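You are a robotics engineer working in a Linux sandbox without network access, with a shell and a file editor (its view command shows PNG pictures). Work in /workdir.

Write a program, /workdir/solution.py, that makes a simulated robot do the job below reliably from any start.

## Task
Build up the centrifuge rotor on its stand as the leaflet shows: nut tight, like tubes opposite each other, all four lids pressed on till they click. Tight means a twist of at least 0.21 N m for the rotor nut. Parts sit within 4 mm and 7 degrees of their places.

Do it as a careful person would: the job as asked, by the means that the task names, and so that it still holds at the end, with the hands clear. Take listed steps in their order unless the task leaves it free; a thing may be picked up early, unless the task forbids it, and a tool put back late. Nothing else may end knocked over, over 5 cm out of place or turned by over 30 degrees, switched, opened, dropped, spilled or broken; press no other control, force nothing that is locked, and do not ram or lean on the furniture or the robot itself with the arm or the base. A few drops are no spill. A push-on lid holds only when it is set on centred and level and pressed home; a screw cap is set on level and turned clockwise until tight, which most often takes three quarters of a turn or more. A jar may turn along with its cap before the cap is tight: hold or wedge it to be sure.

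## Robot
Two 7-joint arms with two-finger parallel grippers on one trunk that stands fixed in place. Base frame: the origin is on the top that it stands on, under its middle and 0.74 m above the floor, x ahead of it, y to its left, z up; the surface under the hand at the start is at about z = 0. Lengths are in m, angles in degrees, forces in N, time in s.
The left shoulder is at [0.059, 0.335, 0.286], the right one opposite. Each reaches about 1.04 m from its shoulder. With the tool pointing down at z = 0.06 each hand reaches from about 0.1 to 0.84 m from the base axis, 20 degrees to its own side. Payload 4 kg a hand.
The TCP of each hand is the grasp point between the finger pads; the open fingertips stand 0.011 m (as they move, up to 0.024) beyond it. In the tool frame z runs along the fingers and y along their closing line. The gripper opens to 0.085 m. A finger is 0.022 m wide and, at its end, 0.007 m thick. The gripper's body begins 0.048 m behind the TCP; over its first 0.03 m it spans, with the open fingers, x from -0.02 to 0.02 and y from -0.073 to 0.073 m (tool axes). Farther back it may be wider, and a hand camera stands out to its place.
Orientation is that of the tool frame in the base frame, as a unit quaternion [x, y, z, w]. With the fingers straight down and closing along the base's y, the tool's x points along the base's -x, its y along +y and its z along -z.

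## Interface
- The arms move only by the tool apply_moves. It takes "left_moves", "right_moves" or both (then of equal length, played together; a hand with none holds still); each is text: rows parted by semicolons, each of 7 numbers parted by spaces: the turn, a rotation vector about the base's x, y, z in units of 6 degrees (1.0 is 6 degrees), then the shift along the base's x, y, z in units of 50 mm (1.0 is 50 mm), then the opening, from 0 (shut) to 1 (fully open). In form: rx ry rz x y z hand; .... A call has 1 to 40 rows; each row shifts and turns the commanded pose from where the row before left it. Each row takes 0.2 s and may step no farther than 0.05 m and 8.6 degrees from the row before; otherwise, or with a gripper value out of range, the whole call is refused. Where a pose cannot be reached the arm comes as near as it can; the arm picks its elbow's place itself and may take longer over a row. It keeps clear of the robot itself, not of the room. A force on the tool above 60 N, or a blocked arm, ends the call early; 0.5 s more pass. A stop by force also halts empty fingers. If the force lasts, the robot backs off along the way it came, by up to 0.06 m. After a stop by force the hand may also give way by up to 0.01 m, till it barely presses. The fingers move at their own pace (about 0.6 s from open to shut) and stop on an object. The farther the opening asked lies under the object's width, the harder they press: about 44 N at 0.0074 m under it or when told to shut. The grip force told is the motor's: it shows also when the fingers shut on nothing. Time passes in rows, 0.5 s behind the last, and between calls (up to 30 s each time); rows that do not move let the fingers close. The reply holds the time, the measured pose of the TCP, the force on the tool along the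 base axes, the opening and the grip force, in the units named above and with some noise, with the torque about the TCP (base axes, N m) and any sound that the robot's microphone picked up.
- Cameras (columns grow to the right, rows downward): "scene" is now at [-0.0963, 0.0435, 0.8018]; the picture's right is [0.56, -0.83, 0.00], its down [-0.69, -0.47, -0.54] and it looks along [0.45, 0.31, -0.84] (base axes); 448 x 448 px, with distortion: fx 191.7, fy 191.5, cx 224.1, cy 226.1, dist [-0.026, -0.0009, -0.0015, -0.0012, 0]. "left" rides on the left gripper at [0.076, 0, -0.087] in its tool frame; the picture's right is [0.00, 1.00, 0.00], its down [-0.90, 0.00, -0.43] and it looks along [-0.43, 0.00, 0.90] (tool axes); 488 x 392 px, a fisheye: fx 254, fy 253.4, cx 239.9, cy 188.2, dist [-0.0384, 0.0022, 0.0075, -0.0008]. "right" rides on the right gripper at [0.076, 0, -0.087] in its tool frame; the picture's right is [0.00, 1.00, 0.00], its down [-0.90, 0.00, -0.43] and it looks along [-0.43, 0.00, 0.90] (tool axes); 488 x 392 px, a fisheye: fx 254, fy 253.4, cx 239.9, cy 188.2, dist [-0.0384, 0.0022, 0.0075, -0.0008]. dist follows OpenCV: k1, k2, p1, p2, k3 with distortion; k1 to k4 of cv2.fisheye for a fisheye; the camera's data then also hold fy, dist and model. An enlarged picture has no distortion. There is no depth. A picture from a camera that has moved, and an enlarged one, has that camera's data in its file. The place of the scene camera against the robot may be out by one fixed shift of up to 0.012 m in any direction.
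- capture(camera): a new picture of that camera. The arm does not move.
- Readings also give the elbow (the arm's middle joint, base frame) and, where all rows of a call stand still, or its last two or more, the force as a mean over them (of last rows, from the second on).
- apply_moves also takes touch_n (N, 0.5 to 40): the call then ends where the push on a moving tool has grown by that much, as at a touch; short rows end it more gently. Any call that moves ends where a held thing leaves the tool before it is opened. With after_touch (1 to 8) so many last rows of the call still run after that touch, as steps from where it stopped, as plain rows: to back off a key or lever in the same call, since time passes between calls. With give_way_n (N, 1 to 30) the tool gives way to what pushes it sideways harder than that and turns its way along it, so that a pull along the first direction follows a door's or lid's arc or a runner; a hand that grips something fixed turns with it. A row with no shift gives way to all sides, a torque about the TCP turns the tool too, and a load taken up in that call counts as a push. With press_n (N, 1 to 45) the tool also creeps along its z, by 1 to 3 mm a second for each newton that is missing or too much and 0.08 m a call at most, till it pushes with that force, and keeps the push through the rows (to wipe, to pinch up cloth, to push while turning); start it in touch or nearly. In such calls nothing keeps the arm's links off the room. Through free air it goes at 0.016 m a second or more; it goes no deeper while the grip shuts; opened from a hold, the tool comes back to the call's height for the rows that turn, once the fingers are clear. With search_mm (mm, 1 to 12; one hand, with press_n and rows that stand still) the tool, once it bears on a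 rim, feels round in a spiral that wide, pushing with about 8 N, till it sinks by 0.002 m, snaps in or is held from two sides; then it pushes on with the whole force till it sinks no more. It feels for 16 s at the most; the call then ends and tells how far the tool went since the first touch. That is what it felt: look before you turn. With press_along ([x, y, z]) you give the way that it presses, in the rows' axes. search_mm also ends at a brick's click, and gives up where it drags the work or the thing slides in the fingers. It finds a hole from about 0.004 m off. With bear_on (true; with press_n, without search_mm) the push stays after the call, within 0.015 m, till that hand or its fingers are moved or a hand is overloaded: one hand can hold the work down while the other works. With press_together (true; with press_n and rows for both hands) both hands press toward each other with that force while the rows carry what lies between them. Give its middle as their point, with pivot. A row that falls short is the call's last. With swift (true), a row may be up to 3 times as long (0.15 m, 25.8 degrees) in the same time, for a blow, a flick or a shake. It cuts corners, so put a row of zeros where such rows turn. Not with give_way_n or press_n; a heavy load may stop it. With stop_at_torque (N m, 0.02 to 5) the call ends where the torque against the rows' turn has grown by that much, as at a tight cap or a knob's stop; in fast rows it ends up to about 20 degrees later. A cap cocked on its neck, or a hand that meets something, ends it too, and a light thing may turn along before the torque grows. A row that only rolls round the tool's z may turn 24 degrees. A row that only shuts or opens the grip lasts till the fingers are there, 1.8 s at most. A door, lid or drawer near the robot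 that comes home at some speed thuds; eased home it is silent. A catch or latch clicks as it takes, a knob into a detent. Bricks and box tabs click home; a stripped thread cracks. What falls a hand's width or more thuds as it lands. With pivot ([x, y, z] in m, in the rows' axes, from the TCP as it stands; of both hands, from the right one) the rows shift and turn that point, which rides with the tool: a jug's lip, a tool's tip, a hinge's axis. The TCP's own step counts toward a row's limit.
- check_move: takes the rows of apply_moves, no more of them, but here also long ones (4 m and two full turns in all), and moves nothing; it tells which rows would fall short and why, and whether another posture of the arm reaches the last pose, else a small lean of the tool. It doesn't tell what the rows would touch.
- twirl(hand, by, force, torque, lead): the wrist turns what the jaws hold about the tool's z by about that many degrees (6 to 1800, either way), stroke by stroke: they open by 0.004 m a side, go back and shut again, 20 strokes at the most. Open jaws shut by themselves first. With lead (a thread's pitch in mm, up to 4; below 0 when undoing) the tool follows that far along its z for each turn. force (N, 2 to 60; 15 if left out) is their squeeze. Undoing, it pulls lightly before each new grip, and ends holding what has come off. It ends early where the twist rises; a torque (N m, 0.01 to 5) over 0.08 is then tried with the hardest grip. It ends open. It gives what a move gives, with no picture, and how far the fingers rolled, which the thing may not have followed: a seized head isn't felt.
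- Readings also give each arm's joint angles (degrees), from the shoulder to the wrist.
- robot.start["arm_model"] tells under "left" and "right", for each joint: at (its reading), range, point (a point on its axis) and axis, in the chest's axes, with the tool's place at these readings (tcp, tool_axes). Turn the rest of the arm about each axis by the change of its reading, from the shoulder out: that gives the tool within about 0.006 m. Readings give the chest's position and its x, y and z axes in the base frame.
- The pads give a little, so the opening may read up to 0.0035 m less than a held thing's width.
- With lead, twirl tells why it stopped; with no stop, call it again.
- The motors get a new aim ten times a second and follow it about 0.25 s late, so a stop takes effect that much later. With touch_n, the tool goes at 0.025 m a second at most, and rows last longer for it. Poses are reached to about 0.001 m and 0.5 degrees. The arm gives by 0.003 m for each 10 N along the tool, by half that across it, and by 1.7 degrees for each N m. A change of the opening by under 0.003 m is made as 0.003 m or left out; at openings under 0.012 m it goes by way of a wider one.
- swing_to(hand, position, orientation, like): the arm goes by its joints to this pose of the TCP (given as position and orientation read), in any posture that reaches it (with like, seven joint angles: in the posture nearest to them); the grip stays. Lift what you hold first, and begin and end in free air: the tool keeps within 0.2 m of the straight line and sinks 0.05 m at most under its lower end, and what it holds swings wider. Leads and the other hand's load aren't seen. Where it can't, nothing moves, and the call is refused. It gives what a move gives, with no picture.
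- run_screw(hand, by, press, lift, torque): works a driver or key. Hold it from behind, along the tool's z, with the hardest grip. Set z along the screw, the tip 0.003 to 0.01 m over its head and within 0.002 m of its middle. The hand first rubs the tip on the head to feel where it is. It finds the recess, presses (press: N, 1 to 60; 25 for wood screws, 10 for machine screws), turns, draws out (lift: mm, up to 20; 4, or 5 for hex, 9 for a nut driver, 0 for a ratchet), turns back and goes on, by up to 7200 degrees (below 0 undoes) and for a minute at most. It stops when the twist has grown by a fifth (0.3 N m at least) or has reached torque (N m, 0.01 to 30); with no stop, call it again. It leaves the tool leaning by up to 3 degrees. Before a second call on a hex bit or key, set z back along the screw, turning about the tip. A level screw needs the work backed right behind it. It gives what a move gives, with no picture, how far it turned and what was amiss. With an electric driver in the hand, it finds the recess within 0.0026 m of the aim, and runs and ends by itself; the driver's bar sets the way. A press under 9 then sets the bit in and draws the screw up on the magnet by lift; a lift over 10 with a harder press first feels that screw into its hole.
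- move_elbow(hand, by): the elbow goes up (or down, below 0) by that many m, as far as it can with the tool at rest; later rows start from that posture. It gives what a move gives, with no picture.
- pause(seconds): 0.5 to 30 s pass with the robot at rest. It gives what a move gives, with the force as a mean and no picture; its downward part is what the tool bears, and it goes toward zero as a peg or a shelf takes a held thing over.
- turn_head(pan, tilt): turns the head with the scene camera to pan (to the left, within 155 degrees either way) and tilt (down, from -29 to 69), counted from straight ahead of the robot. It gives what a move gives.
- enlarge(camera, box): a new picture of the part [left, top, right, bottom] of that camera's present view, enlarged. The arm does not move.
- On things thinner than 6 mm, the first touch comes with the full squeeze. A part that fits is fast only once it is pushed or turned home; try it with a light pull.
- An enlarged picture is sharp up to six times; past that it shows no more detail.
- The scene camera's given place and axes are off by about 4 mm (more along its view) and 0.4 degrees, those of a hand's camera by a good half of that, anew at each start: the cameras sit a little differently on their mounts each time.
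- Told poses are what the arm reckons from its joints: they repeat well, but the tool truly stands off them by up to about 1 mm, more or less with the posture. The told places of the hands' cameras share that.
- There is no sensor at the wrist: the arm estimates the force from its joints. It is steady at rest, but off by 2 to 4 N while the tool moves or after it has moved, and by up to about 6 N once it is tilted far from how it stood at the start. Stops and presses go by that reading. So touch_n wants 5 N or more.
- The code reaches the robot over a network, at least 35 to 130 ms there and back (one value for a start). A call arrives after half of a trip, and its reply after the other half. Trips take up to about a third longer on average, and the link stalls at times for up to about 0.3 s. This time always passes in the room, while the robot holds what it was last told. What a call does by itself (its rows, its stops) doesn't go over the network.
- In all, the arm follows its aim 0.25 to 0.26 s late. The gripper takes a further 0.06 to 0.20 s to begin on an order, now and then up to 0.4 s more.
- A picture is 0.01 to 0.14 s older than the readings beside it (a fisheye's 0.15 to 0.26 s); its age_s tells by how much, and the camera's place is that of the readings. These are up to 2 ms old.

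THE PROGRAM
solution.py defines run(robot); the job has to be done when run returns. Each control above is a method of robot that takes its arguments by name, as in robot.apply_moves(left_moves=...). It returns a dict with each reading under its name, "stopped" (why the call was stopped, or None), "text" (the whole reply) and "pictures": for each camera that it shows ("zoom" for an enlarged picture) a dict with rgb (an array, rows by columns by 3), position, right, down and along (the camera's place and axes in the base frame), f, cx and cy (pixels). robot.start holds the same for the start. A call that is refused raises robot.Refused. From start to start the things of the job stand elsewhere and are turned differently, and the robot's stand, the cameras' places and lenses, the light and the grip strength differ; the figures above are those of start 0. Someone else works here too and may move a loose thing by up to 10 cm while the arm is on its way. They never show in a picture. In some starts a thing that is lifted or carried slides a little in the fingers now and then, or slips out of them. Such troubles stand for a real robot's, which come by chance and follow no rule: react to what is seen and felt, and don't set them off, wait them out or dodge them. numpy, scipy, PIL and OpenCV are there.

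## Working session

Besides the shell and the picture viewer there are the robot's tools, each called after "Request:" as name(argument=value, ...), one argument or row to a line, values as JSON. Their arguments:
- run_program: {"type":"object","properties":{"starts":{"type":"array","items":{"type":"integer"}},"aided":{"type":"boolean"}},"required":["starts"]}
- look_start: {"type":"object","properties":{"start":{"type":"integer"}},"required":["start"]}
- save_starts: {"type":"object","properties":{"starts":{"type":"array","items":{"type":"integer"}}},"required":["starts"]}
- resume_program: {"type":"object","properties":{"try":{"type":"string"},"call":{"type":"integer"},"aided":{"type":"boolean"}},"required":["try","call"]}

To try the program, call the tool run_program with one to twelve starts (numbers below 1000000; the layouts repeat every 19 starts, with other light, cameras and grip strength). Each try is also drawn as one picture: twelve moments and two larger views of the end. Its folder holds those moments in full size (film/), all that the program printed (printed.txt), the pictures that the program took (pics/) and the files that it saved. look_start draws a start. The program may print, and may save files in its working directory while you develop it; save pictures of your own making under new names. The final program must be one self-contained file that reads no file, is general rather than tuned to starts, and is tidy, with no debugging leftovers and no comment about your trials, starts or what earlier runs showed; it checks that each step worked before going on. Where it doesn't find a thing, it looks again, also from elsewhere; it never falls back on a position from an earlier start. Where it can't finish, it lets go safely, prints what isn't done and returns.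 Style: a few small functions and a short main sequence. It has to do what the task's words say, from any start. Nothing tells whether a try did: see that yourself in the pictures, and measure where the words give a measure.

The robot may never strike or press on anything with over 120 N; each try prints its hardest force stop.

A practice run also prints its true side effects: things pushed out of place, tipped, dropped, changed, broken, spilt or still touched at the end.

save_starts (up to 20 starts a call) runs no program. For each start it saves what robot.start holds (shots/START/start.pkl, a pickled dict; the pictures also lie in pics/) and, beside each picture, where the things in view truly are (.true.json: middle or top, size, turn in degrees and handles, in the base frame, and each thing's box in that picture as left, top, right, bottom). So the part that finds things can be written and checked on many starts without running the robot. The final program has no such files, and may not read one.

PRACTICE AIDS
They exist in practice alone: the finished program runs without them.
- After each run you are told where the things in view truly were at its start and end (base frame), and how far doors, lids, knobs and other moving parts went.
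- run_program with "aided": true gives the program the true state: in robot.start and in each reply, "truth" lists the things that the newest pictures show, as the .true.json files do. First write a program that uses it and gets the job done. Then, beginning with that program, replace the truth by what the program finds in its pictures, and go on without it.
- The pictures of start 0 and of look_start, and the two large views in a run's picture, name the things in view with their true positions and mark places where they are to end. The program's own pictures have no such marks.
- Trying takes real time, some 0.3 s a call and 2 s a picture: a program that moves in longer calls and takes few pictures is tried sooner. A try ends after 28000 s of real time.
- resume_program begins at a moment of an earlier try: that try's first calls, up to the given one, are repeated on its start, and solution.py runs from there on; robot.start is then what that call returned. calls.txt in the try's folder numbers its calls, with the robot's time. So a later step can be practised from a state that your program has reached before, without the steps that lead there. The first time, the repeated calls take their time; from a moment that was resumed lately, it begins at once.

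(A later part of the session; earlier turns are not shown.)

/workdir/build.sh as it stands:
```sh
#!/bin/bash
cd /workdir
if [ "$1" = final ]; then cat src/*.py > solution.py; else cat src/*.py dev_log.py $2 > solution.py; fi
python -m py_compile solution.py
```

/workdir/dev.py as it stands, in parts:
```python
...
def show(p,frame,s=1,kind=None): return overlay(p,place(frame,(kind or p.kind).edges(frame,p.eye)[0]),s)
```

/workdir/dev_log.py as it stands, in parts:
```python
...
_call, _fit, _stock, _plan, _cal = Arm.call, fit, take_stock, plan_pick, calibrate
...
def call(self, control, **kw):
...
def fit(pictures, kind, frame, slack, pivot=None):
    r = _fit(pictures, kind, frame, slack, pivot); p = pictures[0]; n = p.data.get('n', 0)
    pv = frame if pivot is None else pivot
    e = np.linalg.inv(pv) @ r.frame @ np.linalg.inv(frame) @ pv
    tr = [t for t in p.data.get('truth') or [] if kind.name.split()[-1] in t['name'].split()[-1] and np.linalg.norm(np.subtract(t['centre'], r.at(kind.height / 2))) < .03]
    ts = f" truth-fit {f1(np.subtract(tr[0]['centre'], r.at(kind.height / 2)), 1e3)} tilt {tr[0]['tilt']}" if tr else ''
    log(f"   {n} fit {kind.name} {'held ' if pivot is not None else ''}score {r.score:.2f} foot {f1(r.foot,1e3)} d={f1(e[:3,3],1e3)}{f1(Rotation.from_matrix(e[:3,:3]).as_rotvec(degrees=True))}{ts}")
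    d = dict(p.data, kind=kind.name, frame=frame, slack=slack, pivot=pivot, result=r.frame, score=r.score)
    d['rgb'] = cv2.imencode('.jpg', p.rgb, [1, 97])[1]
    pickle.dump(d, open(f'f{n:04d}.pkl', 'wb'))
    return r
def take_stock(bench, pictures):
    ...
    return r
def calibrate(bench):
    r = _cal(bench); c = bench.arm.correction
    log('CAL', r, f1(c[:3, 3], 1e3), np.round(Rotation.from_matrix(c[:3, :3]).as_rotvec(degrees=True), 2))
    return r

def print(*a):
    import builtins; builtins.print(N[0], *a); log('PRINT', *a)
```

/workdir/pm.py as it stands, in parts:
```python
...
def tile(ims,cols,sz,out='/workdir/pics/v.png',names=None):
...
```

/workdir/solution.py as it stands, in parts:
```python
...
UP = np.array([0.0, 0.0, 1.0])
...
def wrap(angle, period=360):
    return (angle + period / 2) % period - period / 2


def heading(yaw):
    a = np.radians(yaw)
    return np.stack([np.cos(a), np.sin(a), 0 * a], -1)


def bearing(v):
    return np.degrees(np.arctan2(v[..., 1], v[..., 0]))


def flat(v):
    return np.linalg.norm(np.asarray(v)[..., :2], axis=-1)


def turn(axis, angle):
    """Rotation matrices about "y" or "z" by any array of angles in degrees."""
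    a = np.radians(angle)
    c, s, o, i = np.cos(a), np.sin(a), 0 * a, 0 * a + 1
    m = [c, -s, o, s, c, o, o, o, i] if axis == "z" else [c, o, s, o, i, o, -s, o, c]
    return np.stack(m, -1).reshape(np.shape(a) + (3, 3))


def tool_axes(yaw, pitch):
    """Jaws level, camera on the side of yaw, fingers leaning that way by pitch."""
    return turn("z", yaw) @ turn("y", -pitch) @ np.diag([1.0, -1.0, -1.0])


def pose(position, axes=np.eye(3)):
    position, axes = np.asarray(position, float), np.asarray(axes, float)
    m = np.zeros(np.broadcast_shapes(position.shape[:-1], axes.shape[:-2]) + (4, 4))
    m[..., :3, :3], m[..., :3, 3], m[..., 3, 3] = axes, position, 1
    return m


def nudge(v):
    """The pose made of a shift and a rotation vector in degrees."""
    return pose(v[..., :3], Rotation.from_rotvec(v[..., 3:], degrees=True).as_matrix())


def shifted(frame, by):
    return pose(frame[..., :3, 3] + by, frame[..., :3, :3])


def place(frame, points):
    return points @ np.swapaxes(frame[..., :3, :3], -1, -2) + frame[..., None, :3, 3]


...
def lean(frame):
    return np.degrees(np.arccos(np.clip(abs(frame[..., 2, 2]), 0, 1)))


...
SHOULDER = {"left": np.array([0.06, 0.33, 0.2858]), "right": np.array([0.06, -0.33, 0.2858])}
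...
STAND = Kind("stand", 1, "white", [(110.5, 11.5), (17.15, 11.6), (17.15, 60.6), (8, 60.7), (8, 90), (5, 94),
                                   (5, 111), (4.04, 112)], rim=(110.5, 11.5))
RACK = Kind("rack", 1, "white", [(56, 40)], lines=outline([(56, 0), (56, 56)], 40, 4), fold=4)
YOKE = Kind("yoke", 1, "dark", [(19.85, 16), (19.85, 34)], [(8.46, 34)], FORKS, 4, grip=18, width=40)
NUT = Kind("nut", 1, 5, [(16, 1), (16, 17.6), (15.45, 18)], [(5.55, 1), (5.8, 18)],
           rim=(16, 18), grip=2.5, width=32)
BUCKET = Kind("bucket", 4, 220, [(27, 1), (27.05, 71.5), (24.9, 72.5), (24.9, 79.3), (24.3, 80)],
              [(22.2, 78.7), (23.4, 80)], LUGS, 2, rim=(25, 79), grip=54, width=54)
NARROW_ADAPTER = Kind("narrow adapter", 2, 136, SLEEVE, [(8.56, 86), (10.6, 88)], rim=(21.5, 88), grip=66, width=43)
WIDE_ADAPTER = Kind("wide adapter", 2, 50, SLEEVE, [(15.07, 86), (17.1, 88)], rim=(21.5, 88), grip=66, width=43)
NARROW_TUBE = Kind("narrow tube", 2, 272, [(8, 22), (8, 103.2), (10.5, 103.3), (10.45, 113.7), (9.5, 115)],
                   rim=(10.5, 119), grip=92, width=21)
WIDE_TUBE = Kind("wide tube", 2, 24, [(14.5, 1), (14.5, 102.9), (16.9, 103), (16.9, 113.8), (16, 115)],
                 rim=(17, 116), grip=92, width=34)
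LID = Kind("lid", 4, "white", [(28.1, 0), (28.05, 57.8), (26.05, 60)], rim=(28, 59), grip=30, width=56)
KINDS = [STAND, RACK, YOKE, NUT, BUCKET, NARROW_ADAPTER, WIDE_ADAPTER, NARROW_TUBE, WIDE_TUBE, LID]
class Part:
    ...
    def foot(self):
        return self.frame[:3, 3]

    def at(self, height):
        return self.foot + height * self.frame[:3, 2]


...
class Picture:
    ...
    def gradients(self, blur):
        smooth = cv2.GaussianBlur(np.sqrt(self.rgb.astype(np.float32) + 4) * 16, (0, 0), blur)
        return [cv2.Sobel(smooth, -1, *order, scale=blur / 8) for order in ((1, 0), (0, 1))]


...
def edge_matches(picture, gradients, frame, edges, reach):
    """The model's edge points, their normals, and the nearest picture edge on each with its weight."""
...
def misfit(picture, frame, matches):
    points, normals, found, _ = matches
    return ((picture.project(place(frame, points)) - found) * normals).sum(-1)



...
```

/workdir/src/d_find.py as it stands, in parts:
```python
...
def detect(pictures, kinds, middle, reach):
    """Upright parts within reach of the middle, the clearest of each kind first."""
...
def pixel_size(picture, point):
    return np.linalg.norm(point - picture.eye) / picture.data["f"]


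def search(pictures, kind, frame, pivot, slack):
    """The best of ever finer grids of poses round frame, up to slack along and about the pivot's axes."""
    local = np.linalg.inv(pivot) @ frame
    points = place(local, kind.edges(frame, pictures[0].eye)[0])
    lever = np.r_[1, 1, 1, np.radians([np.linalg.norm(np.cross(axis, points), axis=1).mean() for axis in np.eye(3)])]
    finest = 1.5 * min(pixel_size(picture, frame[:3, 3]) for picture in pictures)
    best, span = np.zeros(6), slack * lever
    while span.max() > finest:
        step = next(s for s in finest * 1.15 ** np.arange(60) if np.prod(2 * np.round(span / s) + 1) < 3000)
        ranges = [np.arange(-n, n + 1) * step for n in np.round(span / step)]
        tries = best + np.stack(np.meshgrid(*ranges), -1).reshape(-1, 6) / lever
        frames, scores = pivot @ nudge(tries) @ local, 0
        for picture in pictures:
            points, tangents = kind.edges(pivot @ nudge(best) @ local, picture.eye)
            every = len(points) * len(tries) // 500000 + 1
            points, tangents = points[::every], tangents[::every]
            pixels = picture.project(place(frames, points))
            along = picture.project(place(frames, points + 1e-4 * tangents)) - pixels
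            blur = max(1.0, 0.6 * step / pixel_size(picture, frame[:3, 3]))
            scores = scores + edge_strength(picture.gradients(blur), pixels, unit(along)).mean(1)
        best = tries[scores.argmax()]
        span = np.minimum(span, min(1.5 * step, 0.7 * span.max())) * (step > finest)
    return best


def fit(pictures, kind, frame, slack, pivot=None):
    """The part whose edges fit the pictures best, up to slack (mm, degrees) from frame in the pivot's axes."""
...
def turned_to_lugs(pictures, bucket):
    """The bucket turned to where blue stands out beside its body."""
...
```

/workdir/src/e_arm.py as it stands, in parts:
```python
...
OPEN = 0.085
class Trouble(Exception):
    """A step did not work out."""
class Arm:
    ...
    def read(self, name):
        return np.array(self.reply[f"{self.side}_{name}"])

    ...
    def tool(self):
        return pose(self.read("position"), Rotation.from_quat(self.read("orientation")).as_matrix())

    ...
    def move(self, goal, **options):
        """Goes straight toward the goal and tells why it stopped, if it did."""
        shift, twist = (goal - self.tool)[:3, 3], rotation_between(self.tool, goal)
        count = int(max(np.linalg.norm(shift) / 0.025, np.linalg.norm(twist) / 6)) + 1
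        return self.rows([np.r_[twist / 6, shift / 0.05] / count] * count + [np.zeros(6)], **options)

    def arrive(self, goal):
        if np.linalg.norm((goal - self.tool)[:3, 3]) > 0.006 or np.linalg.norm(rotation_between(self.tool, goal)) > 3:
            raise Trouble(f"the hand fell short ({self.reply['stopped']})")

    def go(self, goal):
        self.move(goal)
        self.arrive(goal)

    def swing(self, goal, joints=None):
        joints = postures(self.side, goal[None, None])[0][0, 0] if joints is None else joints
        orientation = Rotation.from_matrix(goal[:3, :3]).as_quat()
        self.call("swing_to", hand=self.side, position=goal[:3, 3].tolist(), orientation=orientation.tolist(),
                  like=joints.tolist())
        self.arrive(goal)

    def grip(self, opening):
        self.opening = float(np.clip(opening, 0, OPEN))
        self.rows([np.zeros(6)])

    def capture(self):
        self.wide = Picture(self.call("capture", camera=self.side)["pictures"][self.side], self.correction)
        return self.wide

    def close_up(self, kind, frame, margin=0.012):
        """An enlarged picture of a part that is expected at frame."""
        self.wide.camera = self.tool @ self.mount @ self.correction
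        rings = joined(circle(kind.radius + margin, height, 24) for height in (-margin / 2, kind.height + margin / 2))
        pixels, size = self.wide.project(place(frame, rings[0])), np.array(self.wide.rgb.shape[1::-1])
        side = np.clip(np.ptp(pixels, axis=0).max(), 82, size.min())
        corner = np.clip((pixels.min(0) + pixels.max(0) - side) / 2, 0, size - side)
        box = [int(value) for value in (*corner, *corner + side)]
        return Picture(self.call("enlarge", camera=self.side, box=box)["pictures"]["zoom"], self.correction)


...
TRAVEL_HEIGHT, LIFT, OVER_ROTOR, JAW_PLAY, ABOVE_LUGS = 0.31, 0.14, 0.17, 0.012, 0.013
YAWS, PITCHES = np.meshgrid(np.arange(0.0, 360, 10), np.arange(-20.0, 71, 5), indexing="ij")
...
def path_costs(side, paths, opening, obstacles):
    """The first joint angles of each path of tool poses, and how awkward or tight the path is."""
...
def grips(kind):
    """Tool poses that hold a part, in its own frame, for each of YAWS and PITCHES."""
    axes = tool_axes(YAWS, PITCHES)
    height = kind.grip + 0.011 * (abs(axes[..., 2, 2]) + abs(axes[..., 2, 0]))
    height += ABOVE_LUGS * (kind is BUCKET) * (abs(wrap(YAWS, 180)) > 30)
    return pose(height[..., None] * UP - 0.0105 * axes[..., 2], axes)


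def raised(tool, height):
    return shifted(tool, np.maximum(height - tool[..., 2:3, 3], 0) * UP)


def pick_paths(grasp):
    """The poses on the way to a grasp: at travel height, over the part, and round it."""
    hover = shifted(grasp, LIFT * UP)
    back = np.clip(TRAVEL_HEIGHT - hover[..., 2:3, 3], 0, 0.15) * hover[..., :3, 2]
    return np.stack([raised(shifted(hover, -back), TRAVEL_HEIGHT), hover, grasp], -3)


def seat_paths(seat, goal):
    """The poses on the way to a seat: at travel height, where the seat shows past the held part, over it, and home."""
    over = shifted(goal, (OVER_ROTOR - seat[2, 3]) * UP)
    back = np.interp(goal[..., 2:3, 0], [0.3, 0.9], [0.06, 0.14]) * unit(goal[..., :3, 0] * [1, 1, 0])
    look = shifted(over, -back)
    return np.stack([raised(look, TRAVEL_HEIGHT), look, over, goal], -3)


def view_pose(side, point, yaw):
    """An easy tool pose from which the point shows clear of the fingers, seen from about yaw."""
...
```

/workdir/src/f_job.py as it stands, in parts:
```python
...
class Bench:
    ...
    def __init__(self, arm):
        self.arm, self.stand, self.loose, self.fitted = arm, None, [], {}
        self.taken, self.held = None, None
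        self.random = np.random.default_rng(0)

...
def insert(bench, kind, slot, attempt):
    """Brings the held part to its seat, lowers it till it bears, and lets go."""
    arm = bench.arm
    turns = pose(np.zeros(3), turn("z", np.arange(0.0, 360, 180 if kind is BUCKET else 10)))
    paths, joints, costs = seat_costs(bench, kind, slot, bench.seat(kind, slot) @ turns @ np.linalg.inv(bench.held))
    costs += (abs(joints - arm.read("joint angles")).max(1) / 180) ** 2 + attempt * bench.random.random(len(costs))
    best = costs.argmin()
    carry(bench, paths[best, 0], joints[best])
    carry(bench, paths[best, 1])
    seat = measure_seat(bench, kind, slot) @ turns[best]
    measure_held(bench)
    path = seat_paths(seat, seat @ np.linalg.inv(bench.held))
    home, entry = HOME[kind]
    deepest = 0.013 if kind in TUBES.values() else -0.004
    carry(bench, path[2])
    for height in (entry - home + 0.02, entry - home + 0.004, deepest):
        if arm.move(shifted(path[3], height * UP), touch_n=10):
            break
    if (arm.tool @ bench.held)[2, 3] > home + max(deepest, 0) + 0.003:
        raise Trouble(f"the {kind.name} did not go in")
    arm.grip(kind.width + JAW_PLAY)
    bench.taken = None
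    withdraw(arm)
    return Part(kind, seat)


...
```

```bash
cd /workdir && cp src/f_job.py old_f_job.txt && sed -i 's/min(1.5 \* step, 0.7/min(2.5 * step, 0.7/' src/d_find.py && sed -i 's/side = np.clip(np.ptp(pixels, axis=0).max(), 82, size.min())/side = np.clip(np.ptp(pixels, axis=0).max(), 82, 300)/' src/e_arm.py && cat > src/f_look.py <<'E'


# ---------------------------------------------------------------- looking over the bench

CLEAR_FIT, SLOT_RADIUS = 0.24, 0.078
CAMERA_DOUBT = np.array([0.004, 0.004, 0.004, 0.3, 0.3, 0.3])
# For each kind: the height of its foot when it is home, and where it first meets the rotor.
HOME = {YOKE: (0.061, 0.112), NUT: (0.104, 0.112), BUCKET: (0.013, 0.075), LID: (0.0865, 0.093),
        NARROW_ADAPTER: (0.017, 0.093), WIDE_ADAPTER: (0.017, 0.093),
        NARROW_TUBE: (0.021, 0.105), WIDE_TUBE: (0.021, 0.105)}
TUBES = {NARROW_TUBE: NARROW_ADAPTER, WIDE_TUBE: WIDE_ADAPTER}


class Bench:
    """What is known of the stand, the parts fitted to it, the loose parts round it and the one in the hand."""

    def __init__(self, arm):
        self.arm, self.stand, self.fitted, self.loose, self.not_there = arm, None, {}, [], []
        self.taken, self.held = None, None
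        self.random = np.random.default_rng(0)

    def obstacles(self, *but):
        return [part for part in [self.stand, *self.loose, *self.fitted.values()] if part not in but]

    def beneath(self, slot):
        return [self.stand] + [part for (kind, at), part in self.fitted.items() if at == slot or kind is YOKE]

    def missing(self):
        known = [part.kind for part in self.obstacles() if part]
        return [kind for kind in KINDS if known.count(kind) < kind.count and kind is not RACK]

    def seat(self, kind, slot):
        """Where the foot of a part belongs."""
        frame = self.fitted.get((YOKE, None), self.stand).frame
        if slot is not None:
            frame = frame @ pose(SLOT_RADIUS * heading(90.0 * slot), turn("z", 90.0 * slot + 90))
        return shifted(frame, (HOME[kind][0] - frame[2, 3]) * UP)


def measure(arm, kind, frame, slack, pivot=None):
    """The part at about frame, fitted to a close-up, or None where it does not show."""
    part = fit([arm.close_up(kind, frame)], kind, frame, slack, pivot)
    return part if part.score > CLEAR_FIT else None


def follow_stand(bench, found, pictures):
    """Takes over where the stand is now, with all that is fitted to it."""
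    stand, yoke = next((part for part in found if part.kind is STAND), None), bench.fitted.get((YOKE, None))
    if not stand or stand.score < 0.2 or (yoke and flat(stand.foot - bench.stand.foot) < 0.006):
        return
    if yoke:
        nearest = min(pictures, key=lambda picture: flat(picture.eye - stand.foot))
        seen = fit([nearest], YOKE, shifted(yoke.frame, stand.foot - bench.stand.foot), [4, 4, 0, 0, 0, 45])
        change = seen.frame @ np.linalg.inv(yoke.frame)
        for part in bench.fitted.values():
            part.frame = change @ part.frame
    bench.stand = stand


def take_stock(bench, pictures):
    def doubted(part):
        return sum(other.kind is part.kind and flat(other.foot - part.foot) < 0.015 for other in bench.not_there) > 1

    found = detect(pictures, KINDS, SHOULDER[bench.arm.side] * [1, 0.8, 0] + [0.47, 0, 0], 0.56)
    found = [part for part in found if part.score > 0.2 and not doubted(part)]
    follow_stand(bench, found, pictures)
    bench.loose = []
    for kind in KINDS[1:] if bench.stand else []:
        wanted = kind.count - sum(part.kind is kind for part in bench.fitted.values())
        parts = [part for part in found if part.kind is kind and flat(part.foot - bench.stand.foot) > STAND.radius]
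        bench.loose += [turned_to_lugs(pictures, part) if kind is BUCKET else part for part in parts[:wanted]]


def survey(bench):
    """Looks over the top in front of the arm, and again from other sides while parts are missing."""
    arm, pictures = bench.arm, []
    outward = np.sign(SHOULDER[arm.side][1])
    spots = [(x, y) for y, order in ((-0.18, 1), (0.12, -1)) for x in (0.14, 0.36, 0.58, 0.8)[::order]]
    arm.grip(OPEN)
    for yaw, offset in ((0, 0), (70, 0.08), (-70, -0.08)):
        for x, y in spots:
            arm.swing(view_pose(arm.side, SHOULDER[arm.side] * [1, 1, 0] + [x + offset, y * outward, 0], yaw))
            arm.call("pause", seconds=0.5)
            pictures.append(arm.capture())
        take_stock(bench, pictures)
        if not bench.stand or not bench.missing():
            break
    return pictures


def calibrate(arm, part):
    """Finds how the hand camera truly sits, from one part seen at two heights and from opposite sides."""
    kind, views = part.kind, []
    for yaw in bearing(part.foot - SHOULDER[arm.side]) + np.array([-90.0, 90]):
        for back, height in ((0.12, 0.32), (0, 0.19), (0, 0.32)):
            goal = pose(part.foot - back * heading(yaw) + height * UP, tool_axes(yaw, 0.0))
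            arm.swing(goal) if back else arm.go(goal)
            arm.call("pause", seconds=0.5)
            picture = arm.close_up(kind, part.frame, 0.018)
            seen = fit([picture], kind, part.frame, [14, 14, 6, 0, 0, 0])
            if seen.score < CLEAR_FIT:
                withdraw(arm)
                raise Trouble(f"the {kind.name} is not where it was")
            edges = kind.edges(seen.frame, picture.eye)
            views.append((picture, edge_matches(picture, picture.gradients(1.2), seen.frame, edges, 1.5)))

    def errors(guess):
        frame, misfits = shifted(part.frame, np.r_[guess[6:], 0] / 1000), []
        for picture, matches in views:
            picture.camera = picture.told @ nudge(guess[:6] * CAMERA_DOUBT)
            misfits.append(misfit(picture, frame, matches) * matches[3] * pixel_size(picture, part.foot) / 0.001)
        return np.concatenate([guess[:6], *misfits])

    result = least_squares(errors, least_squares(errors, np.zeros(8)).x, loss="soft_l1", f_scale=0.5)
    if np.median(abs(result.fun)) > 0.2:
        raise Trouble("the views of one part do not agree")
    arm.correction = nudge(result.x[:6] * CAMERA_DOUBT)


def withdraw(arm):
    """Lifts the hand straight out of the parts, then up and back to travel height."""
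    path = pick_paths(arm.tool)
    if arm.tool[2, 3] < TRAVEL_HEIGHT - 0.01:
        arm.move(path[1] if path[1, 2, 3] < TRAVEL_HEIGHT else raised(arm.tool, TRAVEL_HEIGHT))
    if arm.tool[2, 3] < TRAVEL_HEIGHT - 0.01:
        arm.move(path[0])


def find_bench(arm, idle):
    """Parks the idle arm and finds the parts before the other; None where the stand is not there."""
    idle.swing(pose(SHOULDER[idle.side] * [1, 1.3, 0] + [0.3, 0, 0.45], tool_axes(0.0, 0.0)))
    withdraw(arm)
    bench = Bench(arm)
    for attempt in range(3):
        pictures = survey(bench)
        marks = [part for part in bench.loose if part.kind in (BUCKET, WIDE_ADAPTER, NARROW_ADAPTER)]
        if len(marks) <= attempt:
            return None
        try:
            calibrate(arm, sorted(marks, key=lambda part: abs(flat(part.foot - SHOULDER[arm.side]) - 0.44))[attempt])
            take_stock(bench, [Picture(picture.data, arm.correction) for picture in pictures])
            break
        except Trouble as trouble:
            print(f"Camera check: {trouble}")
    return bench
E
cat > src/g_job.py <<'E'


# ---------------------------------------------------------------- taking parts


def seat_costs(bench, kind, slot, goals):
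    paths = seat_paths(bench.seat(kind, slot), goals)
    return paths, *path_costs(bench.arm.side, paths, kind.width + JAW_PLAY, bench.obstacles(*bench.beneath(slot)))


def plan_pick(bench, kind, slot, daring):
    """The easiest loose part of a kind, with a path to a grip from which it can also be seated."""
    held, side = grips(kind), bench.arm.side
    later = seat_costs(bench, kind, slot, (bench.seat(kind, slot) @ held).reshape(-1, 4, 4))[2]
    fold = 2 if kind is BUCKET else len(YAWS)
    later = np.tile(later.reshape(fold, -1).min(0), fold) + (PITCHES / np.where(PITCHES < 0, 8, 25)).ravel() ** 2
    if kind is BUCKET:
        askew = abs(wrap(YAWS.ravel(), 180))
        later += np.where(askew > 30, 12, (askew / 20) ** 2)
    plans = []
    for part in (part for part in bench.loose if part.kind is kind):
        paths = pick_paths((part.frame @ held).reshape(-1, 4, 4))
        joints, costs = path_costs(side, paths, kind.width + JAW_PLAY, bench.obstacles(part))
        costs = costs + later + daring * bench.random.random(len(costs))
        plans.append((costs.min(), part, paths[costs.argmin()], joints[costs.argmin()]))
    cost, *plan = min(plans, key=lambda plan: plan[0], default=[np.inf])
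    if cost == np.inf:
        raise Trouble(f"no {kind.name} can be taken")
    return plan


def holding(arm, kind):
    return arm.opening < kind.width and abs(arm.read("width") - kind.width) < 0.006


def check_surroundings(bench, part):
    for seen in detect([bench.arm.capture()], KINDS[2:], part.foot, 0.13):
        known = any(flat(seen.foot - other.foot) < other.kind.radius + 0.01 for other in bench.obstacles())
        if seen.score > 0.4 and not known:
            raise Trouble(f"a {seen.kind.name} has been moved")


def reach_for(bench, part, path):
    """From over the part, looks at it and lowers the open fingers round it; gives the path as corrected."""
    arm, kind = bench.arm, part.kind
    seen = measure(arm, kind, part.frame, [8, 8, 4 * (kind in TUBES), 0, 0, 12 * bool(kind.fold)])
    if not seen:
        bench.not_there.append(part)
        raise Trouble(f"the {kind.name} is not where it was")
    path, part.frame = shifted(path, seen.foot - part.foot), seen.frame
    arm.opening = kind.width + JAW_PLAY
    arm.go(shifted(path[2], UP * (kind.height - kind.grip + 0.012)))
    arm.move(path[2], touch_n=8)
    arm.arrive(path[2])
    if not measure(arm, kind, part.frame, [3, 3, 3, 0, 0, 0]):
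        raise Trouble(f"the {kind.name} is not between the fingers")
    return path


def carry(bench, goal, joints=None):
    """Moves with the held part, by a swing where joints are given."""
    arm, kind = bench.arm, bench.taken.kind
    arm.move(goal) if joints is None else arm.swing(goal, joints)
    if not holding(arm, kind):
        raise Trouble(f"the {kind.name} has slipped out")
    arm.arrive(goal)


def take(bench, part, path):
    """From over the part, grips it and lifts it."""
    arm, kind = bench.arm, part.kind
    path = reach_for(bench, part, path)
    arm.grip(kind.width - 0.012 if kind.width > 0.03 else 0)
    bench.taken, bench.held = part, np.linalg.inv(arm.tool) @ part.frame
    bench.held[1, 3] = 0
    bench.loose = [other for other in bench.loose if other is not part]
    for goal in path[1::-1]:
        carry(bench, goal)


def pick(bench, kind, slot, attempt):
    part, path, joints = plan_pick(bench, kind, slot, 2 * attempt)
    bench.arm.swing(path[0], joints)
    bench.arm.go(path[1])
    if attempt < 2:
        check_surroundings(bench, part)
    take(bench, part, path)


def let_go(bench):
    bench.arm.grip(bench.taken.kind.width + JAW_PLAY)
    bench.taken = None
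    withdraw(bench.arm)


def put_back(bench):
    """Sets the held part down where it was taken."""
    withdraw(bench.arm)
    path = pick_paths(bench.taken.frame @ np.linalg.inv(bench.held))
    bench.arm.swing(path[0])
    bench.arm.go(path[1])
    bench.arm.move(shifted(path[2], -0.004 * UP), touch_n=8)
    let_go(bench)


# ---------------------------------------------------------------- seating parts


def measure_held(bench):
    """Finds how the part lies in the fingers now."""
    arm, kind = bench.arm, bench.taken.kind
    frame = arm.tool @ bench.held
    axis, jaws = frame[:3, 2], arm.tool[:3, 1]
    pivot = pose(Part(kind, frame).at(kind.grip + 0.012), np.c_[np.cross(jaws, axis), jaws, axis])
    pictures, twist = [arm.close_up(kind, frame, 0.02)], 4 * bool(kind.fold)
    near, far = (fit(pictures, kind, frame, [x, 0.6, z, 0, z, twist], pivot) for x, z in ((2, 2), (12, 20)))
    seen = far if far.score > near.score + 0.02 else near
    if seen.score < CLEAR_FIT:
        raise Trouble(f"the {kind.name} does not show in the fingers")
    bench.held = np.linalg.inv(arm.tool) @ seen.frame


def measure_seat(bench, kind, slot):
    """Looks at what takes the part and gives the pose of the part's foot in it."""
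    if kind is YOKE:
        base, slack = bench.stand, [8, 8, 0, 0, 0, 0]
    elif kind in (NUT, BUCKET):
        base, slack = bench.fitted[YOKE, None], [6, 6, 0, 0, 0, 10]
    else:
        base, slack = bench.fitted[TUBES.get(kind, BUCKET), slot], [5, 5, 0, 0, 0, 0]
    seen = measure(bench.arm, base.kind, base.frame, slack)
    if not seen:
        pictures = [bench.arm.capture()]
        follow_stand(bench, detect(pictures, [STAND], bench.stand.foot, 0.12), pictures)
        raise Trouble(f"the {base.kind.name} is not where it was")
    base.frame = seen.frame
    seat = bench.seat(kind, slot)
    return seat if kind in (YOKE, NUT, BUCKET) else shifted(seat, (base.foot - seat[:3, 3]) * [1, 1, 0])


def insert(bench, kind, slot, attempt):
    """Brings the held part to its seat, lowers it till it bears, and lets go."""
    arm, (home, entry) = bench.arm, HOME[kind]
    turns = pose(np.zeros(3), turn("z", np.arange(0.0, 360, 180 if kind is BUCKET else 10)))
    paths, joints, costs = seat_costs(bench, kind, slot, bench.seat(kind, slot) @ turns @ np.linalg.inv(bench.held))
    costs += (abs(joints - arm.read("joint angles")).max(1) / 180) ** 2 + attempt * bench.random.random(len(costs))
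    best = costs.argmin()
    if costs[best] == np.inf:
        raise Trouble(f"the {kind.name} cannot be seated as it is held")
    carry(bench, paths[best, 0], joints[best])
    carry(bench, paths[best, 1])
    seat = measure_seat(bench, kind, slot) @ turns[best]

    def foot_at(height):
        return shifted(seat, (height - home) * UP) @ np.linalg.inv(bench.held)

    measure_held(bench)
    carry(bench, foot_at(OVER_ROTOR))
    arm.move(foot_at(entry + 0.012), touch_n=10)
    measure_held(bench)
    lowest = home + (0.013 if kind in TUBES.values() else -0.004)
    if not arm.move(foot_at(entry + 0.004), touch_n=10):
        arm.move(foot_at(lowest), touch_n=10)
    if not holding(arm, kind):
        raise Trouble(f"the {kind.name} has slipped out")
    if (arm.tool @ bench.held)[2, 3] > max(lowest, home) + (0.004 if kind is NUT else 0.009):
        raise Trouble(f"the {kind.name} did not go in")
    let_go(bench)


def hover_upright(bench, part):
    """Brings the open hand, fingers straight down, over a part on the rotor; gives the path down to its foot."""
    arm = bench.arm
    paths = pick_paths(pose(part.at(0.0245), tool_axes(YAWS[:, 0], 0 * YAWS[:, 0])))
    joints, costs = path_costs(arm.side, paths, part.kind.width + JAW_PLAY, [])
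    best = (costs + (abs(joints - arm.read("joint angles")).max(1) / 60) ** 2).argmin()
    withdraw(arm)
    arm.swing(paths[best, 0], joints[best])
    arm.opening = OPEN
    return paths[best]


def inspect(bench, seat):
    """The part as it sits in or on its seat, seen from two sides, or None."""
    arm, kind, pictures = bench.arm, seat.kind, []
    over = raised(hover_upright(bench, seat)[2], 0.22)
    for side in (-0.045, 0.045):
        arm.go(over @ pose([-0.03, side, 0]))
        pictures.append(arm.close_up(kind, seat.frame, 0.018))
    twist, top = 8 * bool(kind.fold), shifted(seat.frame, kind.height * UP)
    seen = fit(pictures, kind, seat.frame, [4, 4, 5, 0, 0, twist])
    if seen.score < CLEAR_FIT + 0.1 or not at_home(seen, seat):
        rise = 0.01 * UP
        askew = fit(pictures, kind, shifted(seat.frame, rise), [10, 10, 20, 12, 12, twist], shifted(top, rise))
        seen = max(seen, askew, key=lambda part: part.score - 0.03 * (part is askew))
    return seen if seen.score > CLEAR_FIT else None


def at_home(seen, seat):
    off = seen.at(seen.kind.height) - seat.at(seat.kind.height)
    return flat(off) < 0.004 and abs(off[2]) < 0.0025 and lean(seen.frame) < 4


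# ---------------------------------------------------------------- making parts fast

NUT_TIGHT, NUT_TORQUE, NUT_PITCH = 0.095, 0.35, 1.5


def tighten(bench, nut):
    arm, path = bench.arm, hover_upright(bench, nut)
    arm.go(path[1])
    reach_for(bench, nut, path)
    for _ in range(6):
        reply = arm.call("twirl", hand=arm.side, by=720, force=20, torque=NUT_TORQUE, lead=NUT_PITCH)
        if "torque asked" in reply["text"]:
            return
    raise Trouble("the nut does not come tight")


def press_home(arm, part, force):
    """Presses on the top of a seated part with shut fingers, harder step by step, till it clicks or up to force."""
    top, clicks = pose(part.at(part.kind.height + 0.024), arm.tool[:3, :3]), arm.clicks
    arm.grip(0)
    arm.go(shifted(top, 0.015 * UP))
    at_rest = arm.read("wrist_force")[2]
    arm.move(shifted(top, -0.015 * UP), touch_n=6)
    for _ in range(20):
        if arm.clicks > clicks or arm.read("wrist_force")[2] - at_rest > force:
            break
        arm.move(shifted(top, (arm.tool[2, 3] - top[2, 3] - 0.003) * UP))
    arm.move(shifted(arm.tool, 0.06 * UP))


def make_fast(bench, seen, slot, clicks):
    """Tightens the nut or presses home what needs it, and books the part once it shows in its place."""
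    arm, kind = bench.arm, seen.kind
    seat = Part(kind, bench.seat(kind, slot))
    if kind is NUT:
        tighten(bench, seen)
        seat = Part(kind, shifted(seat.frame, (NUT_TIGHT - seat.foot[2]) * UP))
        seen = inspect(bench, seat)
    elif not at_home(seen, seat) or (kind is LID and arm.clicks == clicks):
        press_home(arm, seen, 50 if kind is LID else 20)
        seen = inspect(bench, seat)
    if not seen or not at_home(seen, seat):
        raise Trouble(f"the {kind.name} is not home")
    if kind is LID and arm.clicks == clicks:
        raise Trouble("the lid did not click")
    bench.fitted[kind, slot] = Part(kind, pose(np.r_[seen.foot[:2], seat.foot[2]], turn("z", bearing(seen.frame[:3, 0]))))
    withdraw(arm)


# ---------------------------------------------------------------- the job

STEPS = [(YOKE, None), (NUT, None), *[(BUCKET, slot) for slot in (0, 2, 1, 3)],
         (NARROW_ADAPTER, 0), (NARROW_ADAPTER, 2), (WIDE_ADAPTER, 1), (WIDE_ADAPTER, 3),
         (NARROW_TUBE, 0), (NARROW_TUBE, 2), (WIDE_TUBE, 1), (WIDE_TUBE, 3), *[(LID, slot) for slot in (0, 2, 1, 3)]]


def recover(bench, kind, slot, attempt):
    """Gets the hand clear after a trouble and finds out how things are; gives the part if it is in its seat."""
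    if bench.taken and not holding(bench.arm, kind):
        bench.taken = None
    withdraw(bench.arm)
    if bench.taken and attempt % 3 == 0:
        put_back(bench)
    if bench.taken:
        return None
    seen = bench.aim and inspect(bench, bench.aim)
    if not seen:
        withdraw(bench.arm)
        survey(bench)
    return seen


def fit_part(bench, kind, slot):
    """Takes a part, seats it and makes it fast; where a step goes wrong, it looks again and goes on from there."""
    clicks, bench.aim = bench.arm.clicks, None
    for attempt in range(6):
        try:
            seen = recover(bench, kind, slot, attempt) if attempt else None
            if not seen:
                if not bench.taken:
                    pick(bench, kind, slot, attempt)
                insert(bench, kind, slot, attempt)
                seen = inspect(bench, bench.aim)
            if not seen:
                raise Trouble(f"the {kind.name} is not in its seat")
            make_fast(bench, seen, slot, clicks)
            return True
        except Trouble as trouble:
            print(f"Looking again: {trouble}")
    return False


def run(robot):
    arms = [Arm(robot, side) for side in ("left", "right")][::1 if robot.start["head pan, tilt"][0] > 0 else -1]
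    bench = find_bench(*arms) or find_bench(*arms[::-1])
    for kind, slot in STEPS:
        if not bench or not fit_part(bench, kind, slot):
            return print("not done")
E
python - <<'E'
s=open('/workdir/src/g_job.py').read()
s=s.replace("    seat = measure_seat(bench, kind, slot) @ turns[best]\n","    seat = measure_seat(bench, kind, slot) @ turns[best]\n    bench.aim = Part(kind, seat)\n")
s=s.replace("    seat = Part(kind, bench.seat(kind, slot))\n    if kind is NUT:","    seat = bench.aim\n    if kind is NUT:")
s=s.replace("        seat = Part(kind, shifted(seat.frame, (NUT_TIGHT - seat.foot[2]) * UP))\n","        seat.frame = shifted(seat.frame, (NUT_TIGHT - seat.foot[2]) * UP)\n")
open('/workdir/src/g_job.py','w').write(s)
s=open('/workdir/src/f_look.py').read()
s=s.replace("self.taken, self.held = None, None","self.taken, self.held, self.aim = None, None, None")
open('/workdir/src/f_look.py','w').write(s)
s=open('/workdir/dev_log.py').read()
s=s.replace("""def calibrate(bench):
    r = _cal(bench); c = bench.arm.correction""","""def calibrate(arm, part):
    r = _cal(arm, part); c = arm.correction""")
s=s.replace("p = pictures[0]; n =","p = pictures[-1]; n =")
s=s.replace("""    pickle.dump(d, open(f'f{n:04d}.pkl', 'wb'))
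""","""    if len(pictures) > 1: d['other'] = dict(pictures[0].data, rgb=cv2.imencode('.jpg', pictures[0].rgb, [1, 97])[1])
    if not os.path.exists(f'f{n:04d}.pkl'): pickle.dump(d, open(f'f{n:04d}.pkl', 'wb'))
""")
s=s.replace("{'held ' if pivot is not None else ''}","{'2v ' if len(pictures) > 1 else 'held ' if pivot is not None else ''}")
open('/workdir/dev_log.py','w').write(s)
E
rm src/f_job.py; ./build.sh dev; python -m pyflakes solution.py 2>/dev/null | head; python -c "
import solution" ; rm -f log.txt; cat t5.py | head -30
```

```text
from dev import *
class A: pass
for d in sorted(glob.glob('runs/010_*')):
    s=int(d.split('start')[1]); a=A(); a.side='right' if s%19 in(6,11,16) else 'left'
    b=Bench(a); take_stock(b,[L(f'{d}/s{k}_w.pkl') for k in range(6)]); o=[]; t=time.time()
    for kind,slot in STEPS:
        try:
            part,path,j=plan_pick(b,kind,slot,[p for p in b.loose if p.kind is kind],0); b.loose.remove(part)
            g=path[-1]; o.append(f"{kind.name[0]}{kind.name.split()[-1][0]} r{flat(part.foot-SHOULDER[a.side]):.2f} p{np.degrees(np.arcsin(g[2,0])):.0f} j7={j[6]:.0f}")
        except Trouble as e: o.append(str(e).upper())
        b.fitted[kind,slot]=Part(kind,b.seat(kind,slot))
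    print(s,f'{time.time()-t:.0f}s',' | '.join(o))
```

Request:
run_program(
  starts=[39,44,46,50],
  aided=true,
)

```text
start 39: the program ran to its end; ended at 2346 s after 1073 calls; force stops 0; side effects: none; picture: runs/014_start39/film.png
truly, at the start (base frame, m): rotor stand middle [0.541, 0.267, 0.056], turned 180.0 degrees; rotor yoke middle [0.782, 0.223, 0.017], turned -177.0 degrees; rotor bucket middle [0.371, 0.425, 0.04], turned -101.0 degrees; wide tube adapter middle [0.668, 0.524, 0.044], turned -85.0 degrees; wide harvest tube middle [0.242, 0.299, 0.058], turned 29.0 degrees; rotor bucket middle [0.365, 0.312, 0.04], turned -14.0 degrees; narrow tube adapter middle [0.851, 0.507, 0.044], turned 174.0 degrees; narrow harvest tube middle [0.386, 0.228, 0.063], turned 178.0 degrees; rotor bucket middle [0.582, 0.51, 0.04], turned -82.0 degrees; wide tube adapter middle [0.774, 0.468, 0.044], turned 33.0 degrees; wide harvest tube middle [0.184, 0.274, 0.058], turned -79.0 degrees; rotor bucket middle [0.141, 0.196, 0.04], turned 84.0 degrees; narrow tube adapter middle [0.725, 0.384, 0.044], turned -57.0 degrees; narrow harvest tube middle [0.322, 0.23, 0.063], turned 178.0 degrees; rotor nut middle [0.5, 0.441, 0.009], turned 166.0 degrees; bucket lid middle [0.16, 0.447, 0.03], turned 11.0 degrees
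truly, at the end (base frame, m): rotor stand middle [0.541, 0.267, 0.056], turned 180.0 degrees; rotor yoke middle [0.541, 0.267, 0.078], turned -140.0 degrees; rotor bucket middle [0.479, 0.218, 0.053], turned -140.0 degrees; wide tube adapter middle [0.491, 0.327, 0.061], turned -103.0 degrees; wide harvest tube middle [0.491, 0.327, 0.079], turned 159.0 degrees; rotor bucket middle [0.491, 0.327, 0.053], turned -50.0 degrees; narrow tube adapter middle [0.48, 0.218, 0.061], turned -144.0 degrees; narrow harvest tube middle [0.601, 0.316, 0.079], turned -162.0 degrees; rotor bucket middle [0.602, 0.317, 0.053], turned -140.0 degrees; wide tube adapter middle [0.592, 0.207, 0.061], turned 15.0 degrees; wide harvest tube middle [0.591, 0.207, 0.079], turned 21.0 degrees; rotor bucket middle [0.592, 0.207, 0.053], turned 129.0 degrees; narrow tube adapter middle [0.602, 0.316, 0.061], turned -52.0 degrees; narrow harvest tube middle [0.48, 0.219, 0.079], turned -172.0 degrees; rotor nut middle [0.541, 0.267, 0.104], turned 159.0 degrees; bucket lid middle [0.479, 0.218, 0.116], turned -119.0 degrees
53 Looking again: the yoke has slipped out
499 Looking again: the lid has slipped out
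700 Looking again: no lid can be taken
773 Looking again: no lid can be taken
846 Looking again: no lid can be taken
922 Looking again: the lid is not where it was
999 Looking again: the lid is not where it was
1073 Looking again: no lid can be taken
1073 not done

start 44: the program ran to its end; ended at 1285 s after 662 calls; force stops 0; side effects: none; picture: runs/014_start44/film.png
truly, at the start (base frame, m): rotor stand middle [0.455, -0.124, 0.056], turned 0.0 degrees; rotor yoke middle [0.226, -0.064, 0.017], turned 85.0 degrees; rotor bucket middle [0.529, -0.285, 0.04], turned 89.0 degrees; wide tube adapter middle [0.519, -0.374, 0.044], turned -177.0 degrees; wide harvest tube middle [0.672, -0.138, 0.058], turned 64.0 degrees; rotor bucket middle [0.68, -0.237, 0.04], turned 14.0 degrees; narrow tube adapter middle [0.322, -0.28, 0.044], turned 79.0 degrees; narrow harvest tube middle [0.63, -0.052, 0.063], turned 0.0 degrees; rotor bucket middle [0.631, -0.332, 0.04], turned 98.0 degrees; wide tube adapter middle [0.432, -0.324, 0.044], turned 179.0 degrees; wide harvest tube middle [0.767, -0.019, 0.058], turned -49.0 degrees; rotor bucket middle [0.859, -0.076, 0.04], turned 20.0 degrees; narrow tube adapter middle [0.158, -0.274, 0.044], turned 5.0 degrees; narrow harvest tube middle [0.694, -0.053, 0.063], turned 0.0 degrees; rotor nut middle [0.28, -0.218, 0.009], turned 169.0 degrees; bucket lid middle [0.872, -0.184, 0.03], turned 151.0 degrees
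truly, at the end (base frame, m): rotor stand middle [0.455, -0.124, 0.056], turned 0.0 degrees; rotor yoke middle [0.455, -0.124, 0.078], turned 10.0 degrees; rotor bucket middle [0.44, -0.048, 0.053], turned 100.0 degrees; wide tube adapter middle [0.467, -0.201, 0.061], turned -128.0 degrees; wide harvest tube middle [0.44, -0.047, 0.079], turned 84.0 degrees; rotor bucket middle [0.378, -0.139, 0.053], turned 10.0 degrees; narrow tube adapter middle [0.532, -0.111, 0.061], turned 158.0 degrees; narrow harvest tube middle [0.532, -0.111, 0.079], turned -10.0 degrees; rotor bucket middle [0.531, -0.111, 0.053], turned -170.0 degrees; wide tube adapter middle [0.44, -0.047, 0.061], turned -132.0 degrees; wide harvest tube middle [0.466, -0.201, 0.079], turned -100.0 degrees; rotor bucket middle [0.467, -0.202, 0.053], turned 100.0 degrees; narrow tube adapter middle [0.378, -0.14, 0.061], turned 75.0 degrees; narrow harvest tube middle [0.378, -0.141, 0.079], turned 61.0 degrees; rotor nut middle [0.455, -0.124, 0.104], turned -115.0 degrees; bucket lid middle [0.378, -0.139, 0.116], turned -129.0 degrees
262 Looking again: the hand fell short (None)

start 46: the program ran to its end; ended at 1406 s after 694 calls; force stops 0; side effects: rot lid3 is still touched; picture: runs/014_start46/film.png
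truly, at the start (base frame, m): rotor stand middle [0.601, 0.307, 0.056], turned 173.0 degrees; rotor yoke middle [0.858, 0.369, 0.017], turned -169.0 degrees; rotor bucket middle [0.495, 0.58, 0.04], turned -13.0 degrees; wide tube adapter middle [0.608, 0.56, 0.044], turned 137.0 degrees; wide harvest tube middle [0.163, 0.335, 0.058], turned 7.0 degrees; rotor bucket middle [0.418, 0.455, 0.04], turned -83.0 degrees; narrow tube adapter middle [0.597, 0.49, 0.044], turned -85.0 degrees; narrow harvest tube middle [0.404, 0.237, 0.063], turned 171.0 degrees; rotor bucket middle [0.407, 0.55, 0.04], turned 93.0 degrees; wide tube adapter middle [0.807, 0.522, 0.044], turned 157.0 degrees; wide harvest tube middle [0.293, 0.516, 0.058], turned -26.0 degrees; rotor bucket middle [0.167, 0.457, 0.04], turned -63.0 degrees; narrow tube adapter middle [0.685, 0.604, 0.044], turned -46.0 degrees; narrow harvest tube middle [0.341, 0.247, 0.063], turned 171.0 degrees; rotor nut middle [0.445, 0.309, 0.009], turned 95.0 degrees; bucket lid middle [0.3, 0.438, 0.03], turned 68.0 degrees
truly, at the end (base frame, m): rotor stand middle [0.601, 0.307, 0.056], turned 173.0 degrees; rotor yoke middle [0.601, 0.306, 0.078], turned 160.0 degrees; rotor bucket middle [0.674, 0.281, 0.052], turned -134.0 degrees; wide tube adapter middle [0.628, 0.379, 0.061], turned 138.0 degrees; wide harvest tube middle [0.576, 0.232, 0.079], turned 78.0 degrees; rotor bucket middle [0.628, 0.38, 0.053], turned 70.0 degrees; narrow tube adapter middle [0.674, 0.281, 0.06], turned -124.0 degrees; narrow harvest tube middle [0.674, 0.28, 0.078], turned -167.0 degrees; rotor bucket middle [0.527, 0.333, 0.053], turned 160.0 degrees; wide tube adapter middle [0.576, 0.232, 0.061], turned 167.0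 degrees; wide harvest tube middle [0.627, 0.379, 0.079], turned -66.0 degrees; rotor bucket middle [0.575, 0.233, 0.053], turned 71.0 degrees; narrow tube adapter middle [0.526, 0.334, 0.061], turned -65.0 degrees; narrow harvest tube middle [0.526, 0.334, 0.079], turned -167.0 degrees; rotor nut middle [0.601, 0.307, 0.104], turned 127.0 degrees; bucket lid middle [0.527, 0.333, 0.116], turned -52.0 degrees
128 Looking again: the bucket cannot be seated as it is held
128 Looking again: the bucket cannot be seated as it is held
128 Looking again: the bucket cannot be seated as it is held
633 Looking again: the bucket is not where it was
638 Looking again: the bucket is not where it was
643 Looking again: the bucket is not where it was
685 Looking again: swing_to was refused: it found no way there; nothing moved
689 Looking again: the bucket is not where it was
694 Looking again: the bucket is not where it was
694 not done

start 50: the program ran to its end; ended at 2586 s after 1142 calls; force stops 0; side effects: none; picture: runs/014_start50/film.png
truly, at the start (base frame, m): rotor stand middle [0.601, 0.285, 0.056], turned 7.0 degrees; rotor yoke middle [0.836, 0.268, 0.017], turned 97.0 degrees; rotor bucket middle [0.289, 0.506, 0.04], turned 89.0 degrees; wide tube adapter middle [0.446, 0.576, 0.044], turned -139.0 degrees; wide harvest tube middle [0.159, 0.355, 0.058], turned -173.0 degrees; rotor bucket middle [0.583, 0.561, 0.04], turned 76.0 degrees; narrow tube adapter middle [0.818, 0.486, 0.044], turned 37.0 degrees; narrow harvest tube middle [0.405, 0.299, 0.063], turned -175.0 degrees; rotor bucket middle [0.407, 0.374, 0.04], turned -87.0 degrees; wide tube adapter middle [0.675, 0.45, 0.044], turned 164.0 degrees; wide harvest tube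 middle [0.17, 0.191, 0.058], turned -161.0 degrees; rotor bucket middle [0.294, 0.411, 0.04], turned -63.0 degrees; narrow tube adapter middle [0.55, 0.455, 0.044], turned 25.0 degrees; narrow harvest tube middle [0.342, 0.293, 0.063], turned -175.0 degrees; rotor nut middle [0.682, 0.558, 0.009], turned 77.0 degrees; bucket lid middle [0.396, 0.468, 0.03], turned 85.0 degrees
truly, at the end (base frame, m): rotor stand middle [0.601, 0.285, 0.056], turned 7.0 degrees; rotor yoke middle [0.601, 0.284, 0.078], turned 70.0 degrees; rotor bucket middle [0.627, 0.358, 0.053], turned -111.0 degrees; wide tube adapter middle [0.627, 0.358, 0.061], turned -150.0 degrees; wide harvest tube middle [0.574, 0.211, 0.079], turned -114.0 degrees; rotor bucket middle [0.675, 0.258, 0.053], turned 160.0 degrees; narrow tube adapter middle [0.526, 0.31, 0.061], turned -22.0 degrees; narrow harvest tube middle [0.675, 0.257, 0.079], turned -175.0 degrees; rotor bucket middle [0.574, 0.211, 0.053], turned 70.0 degrees; wide tube adapter middle [0.574, 0.212, 0.061], turned 163.0 degrees; wide harvest tube middle [0.627, 0.357, 0.079], turned 9.0 degrees; rotor bucket middle [0.527, 0.311, 0.053], turned -20.0 degrees; narrow tube adapter middle [0.675, 0.257, 0.061], turned -15.0 degrees; narrow harvest tube middle [0.526, 0.31, 0.079], turned -165.0 degrees; rotor nut middle [0.601, 0.285, 0.104], turned 37.0 degrees; bucket lid middle [0.675, 0.258, 0.116], turned 54.0 degrees
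499 Looking again: the lid is not home
583 Looking again: the lid has slipped out
660 Looking again: the lid is not where it was
777 Looking again: no lid can be taken
850 Looking again: no lid can be taken
923 Looking again: no lid can be taken
996 Looking again: no lid can be taken
1069 Looking again: no lid can be taken
1142 Looking again: no lid can be taken
1142 not done
```

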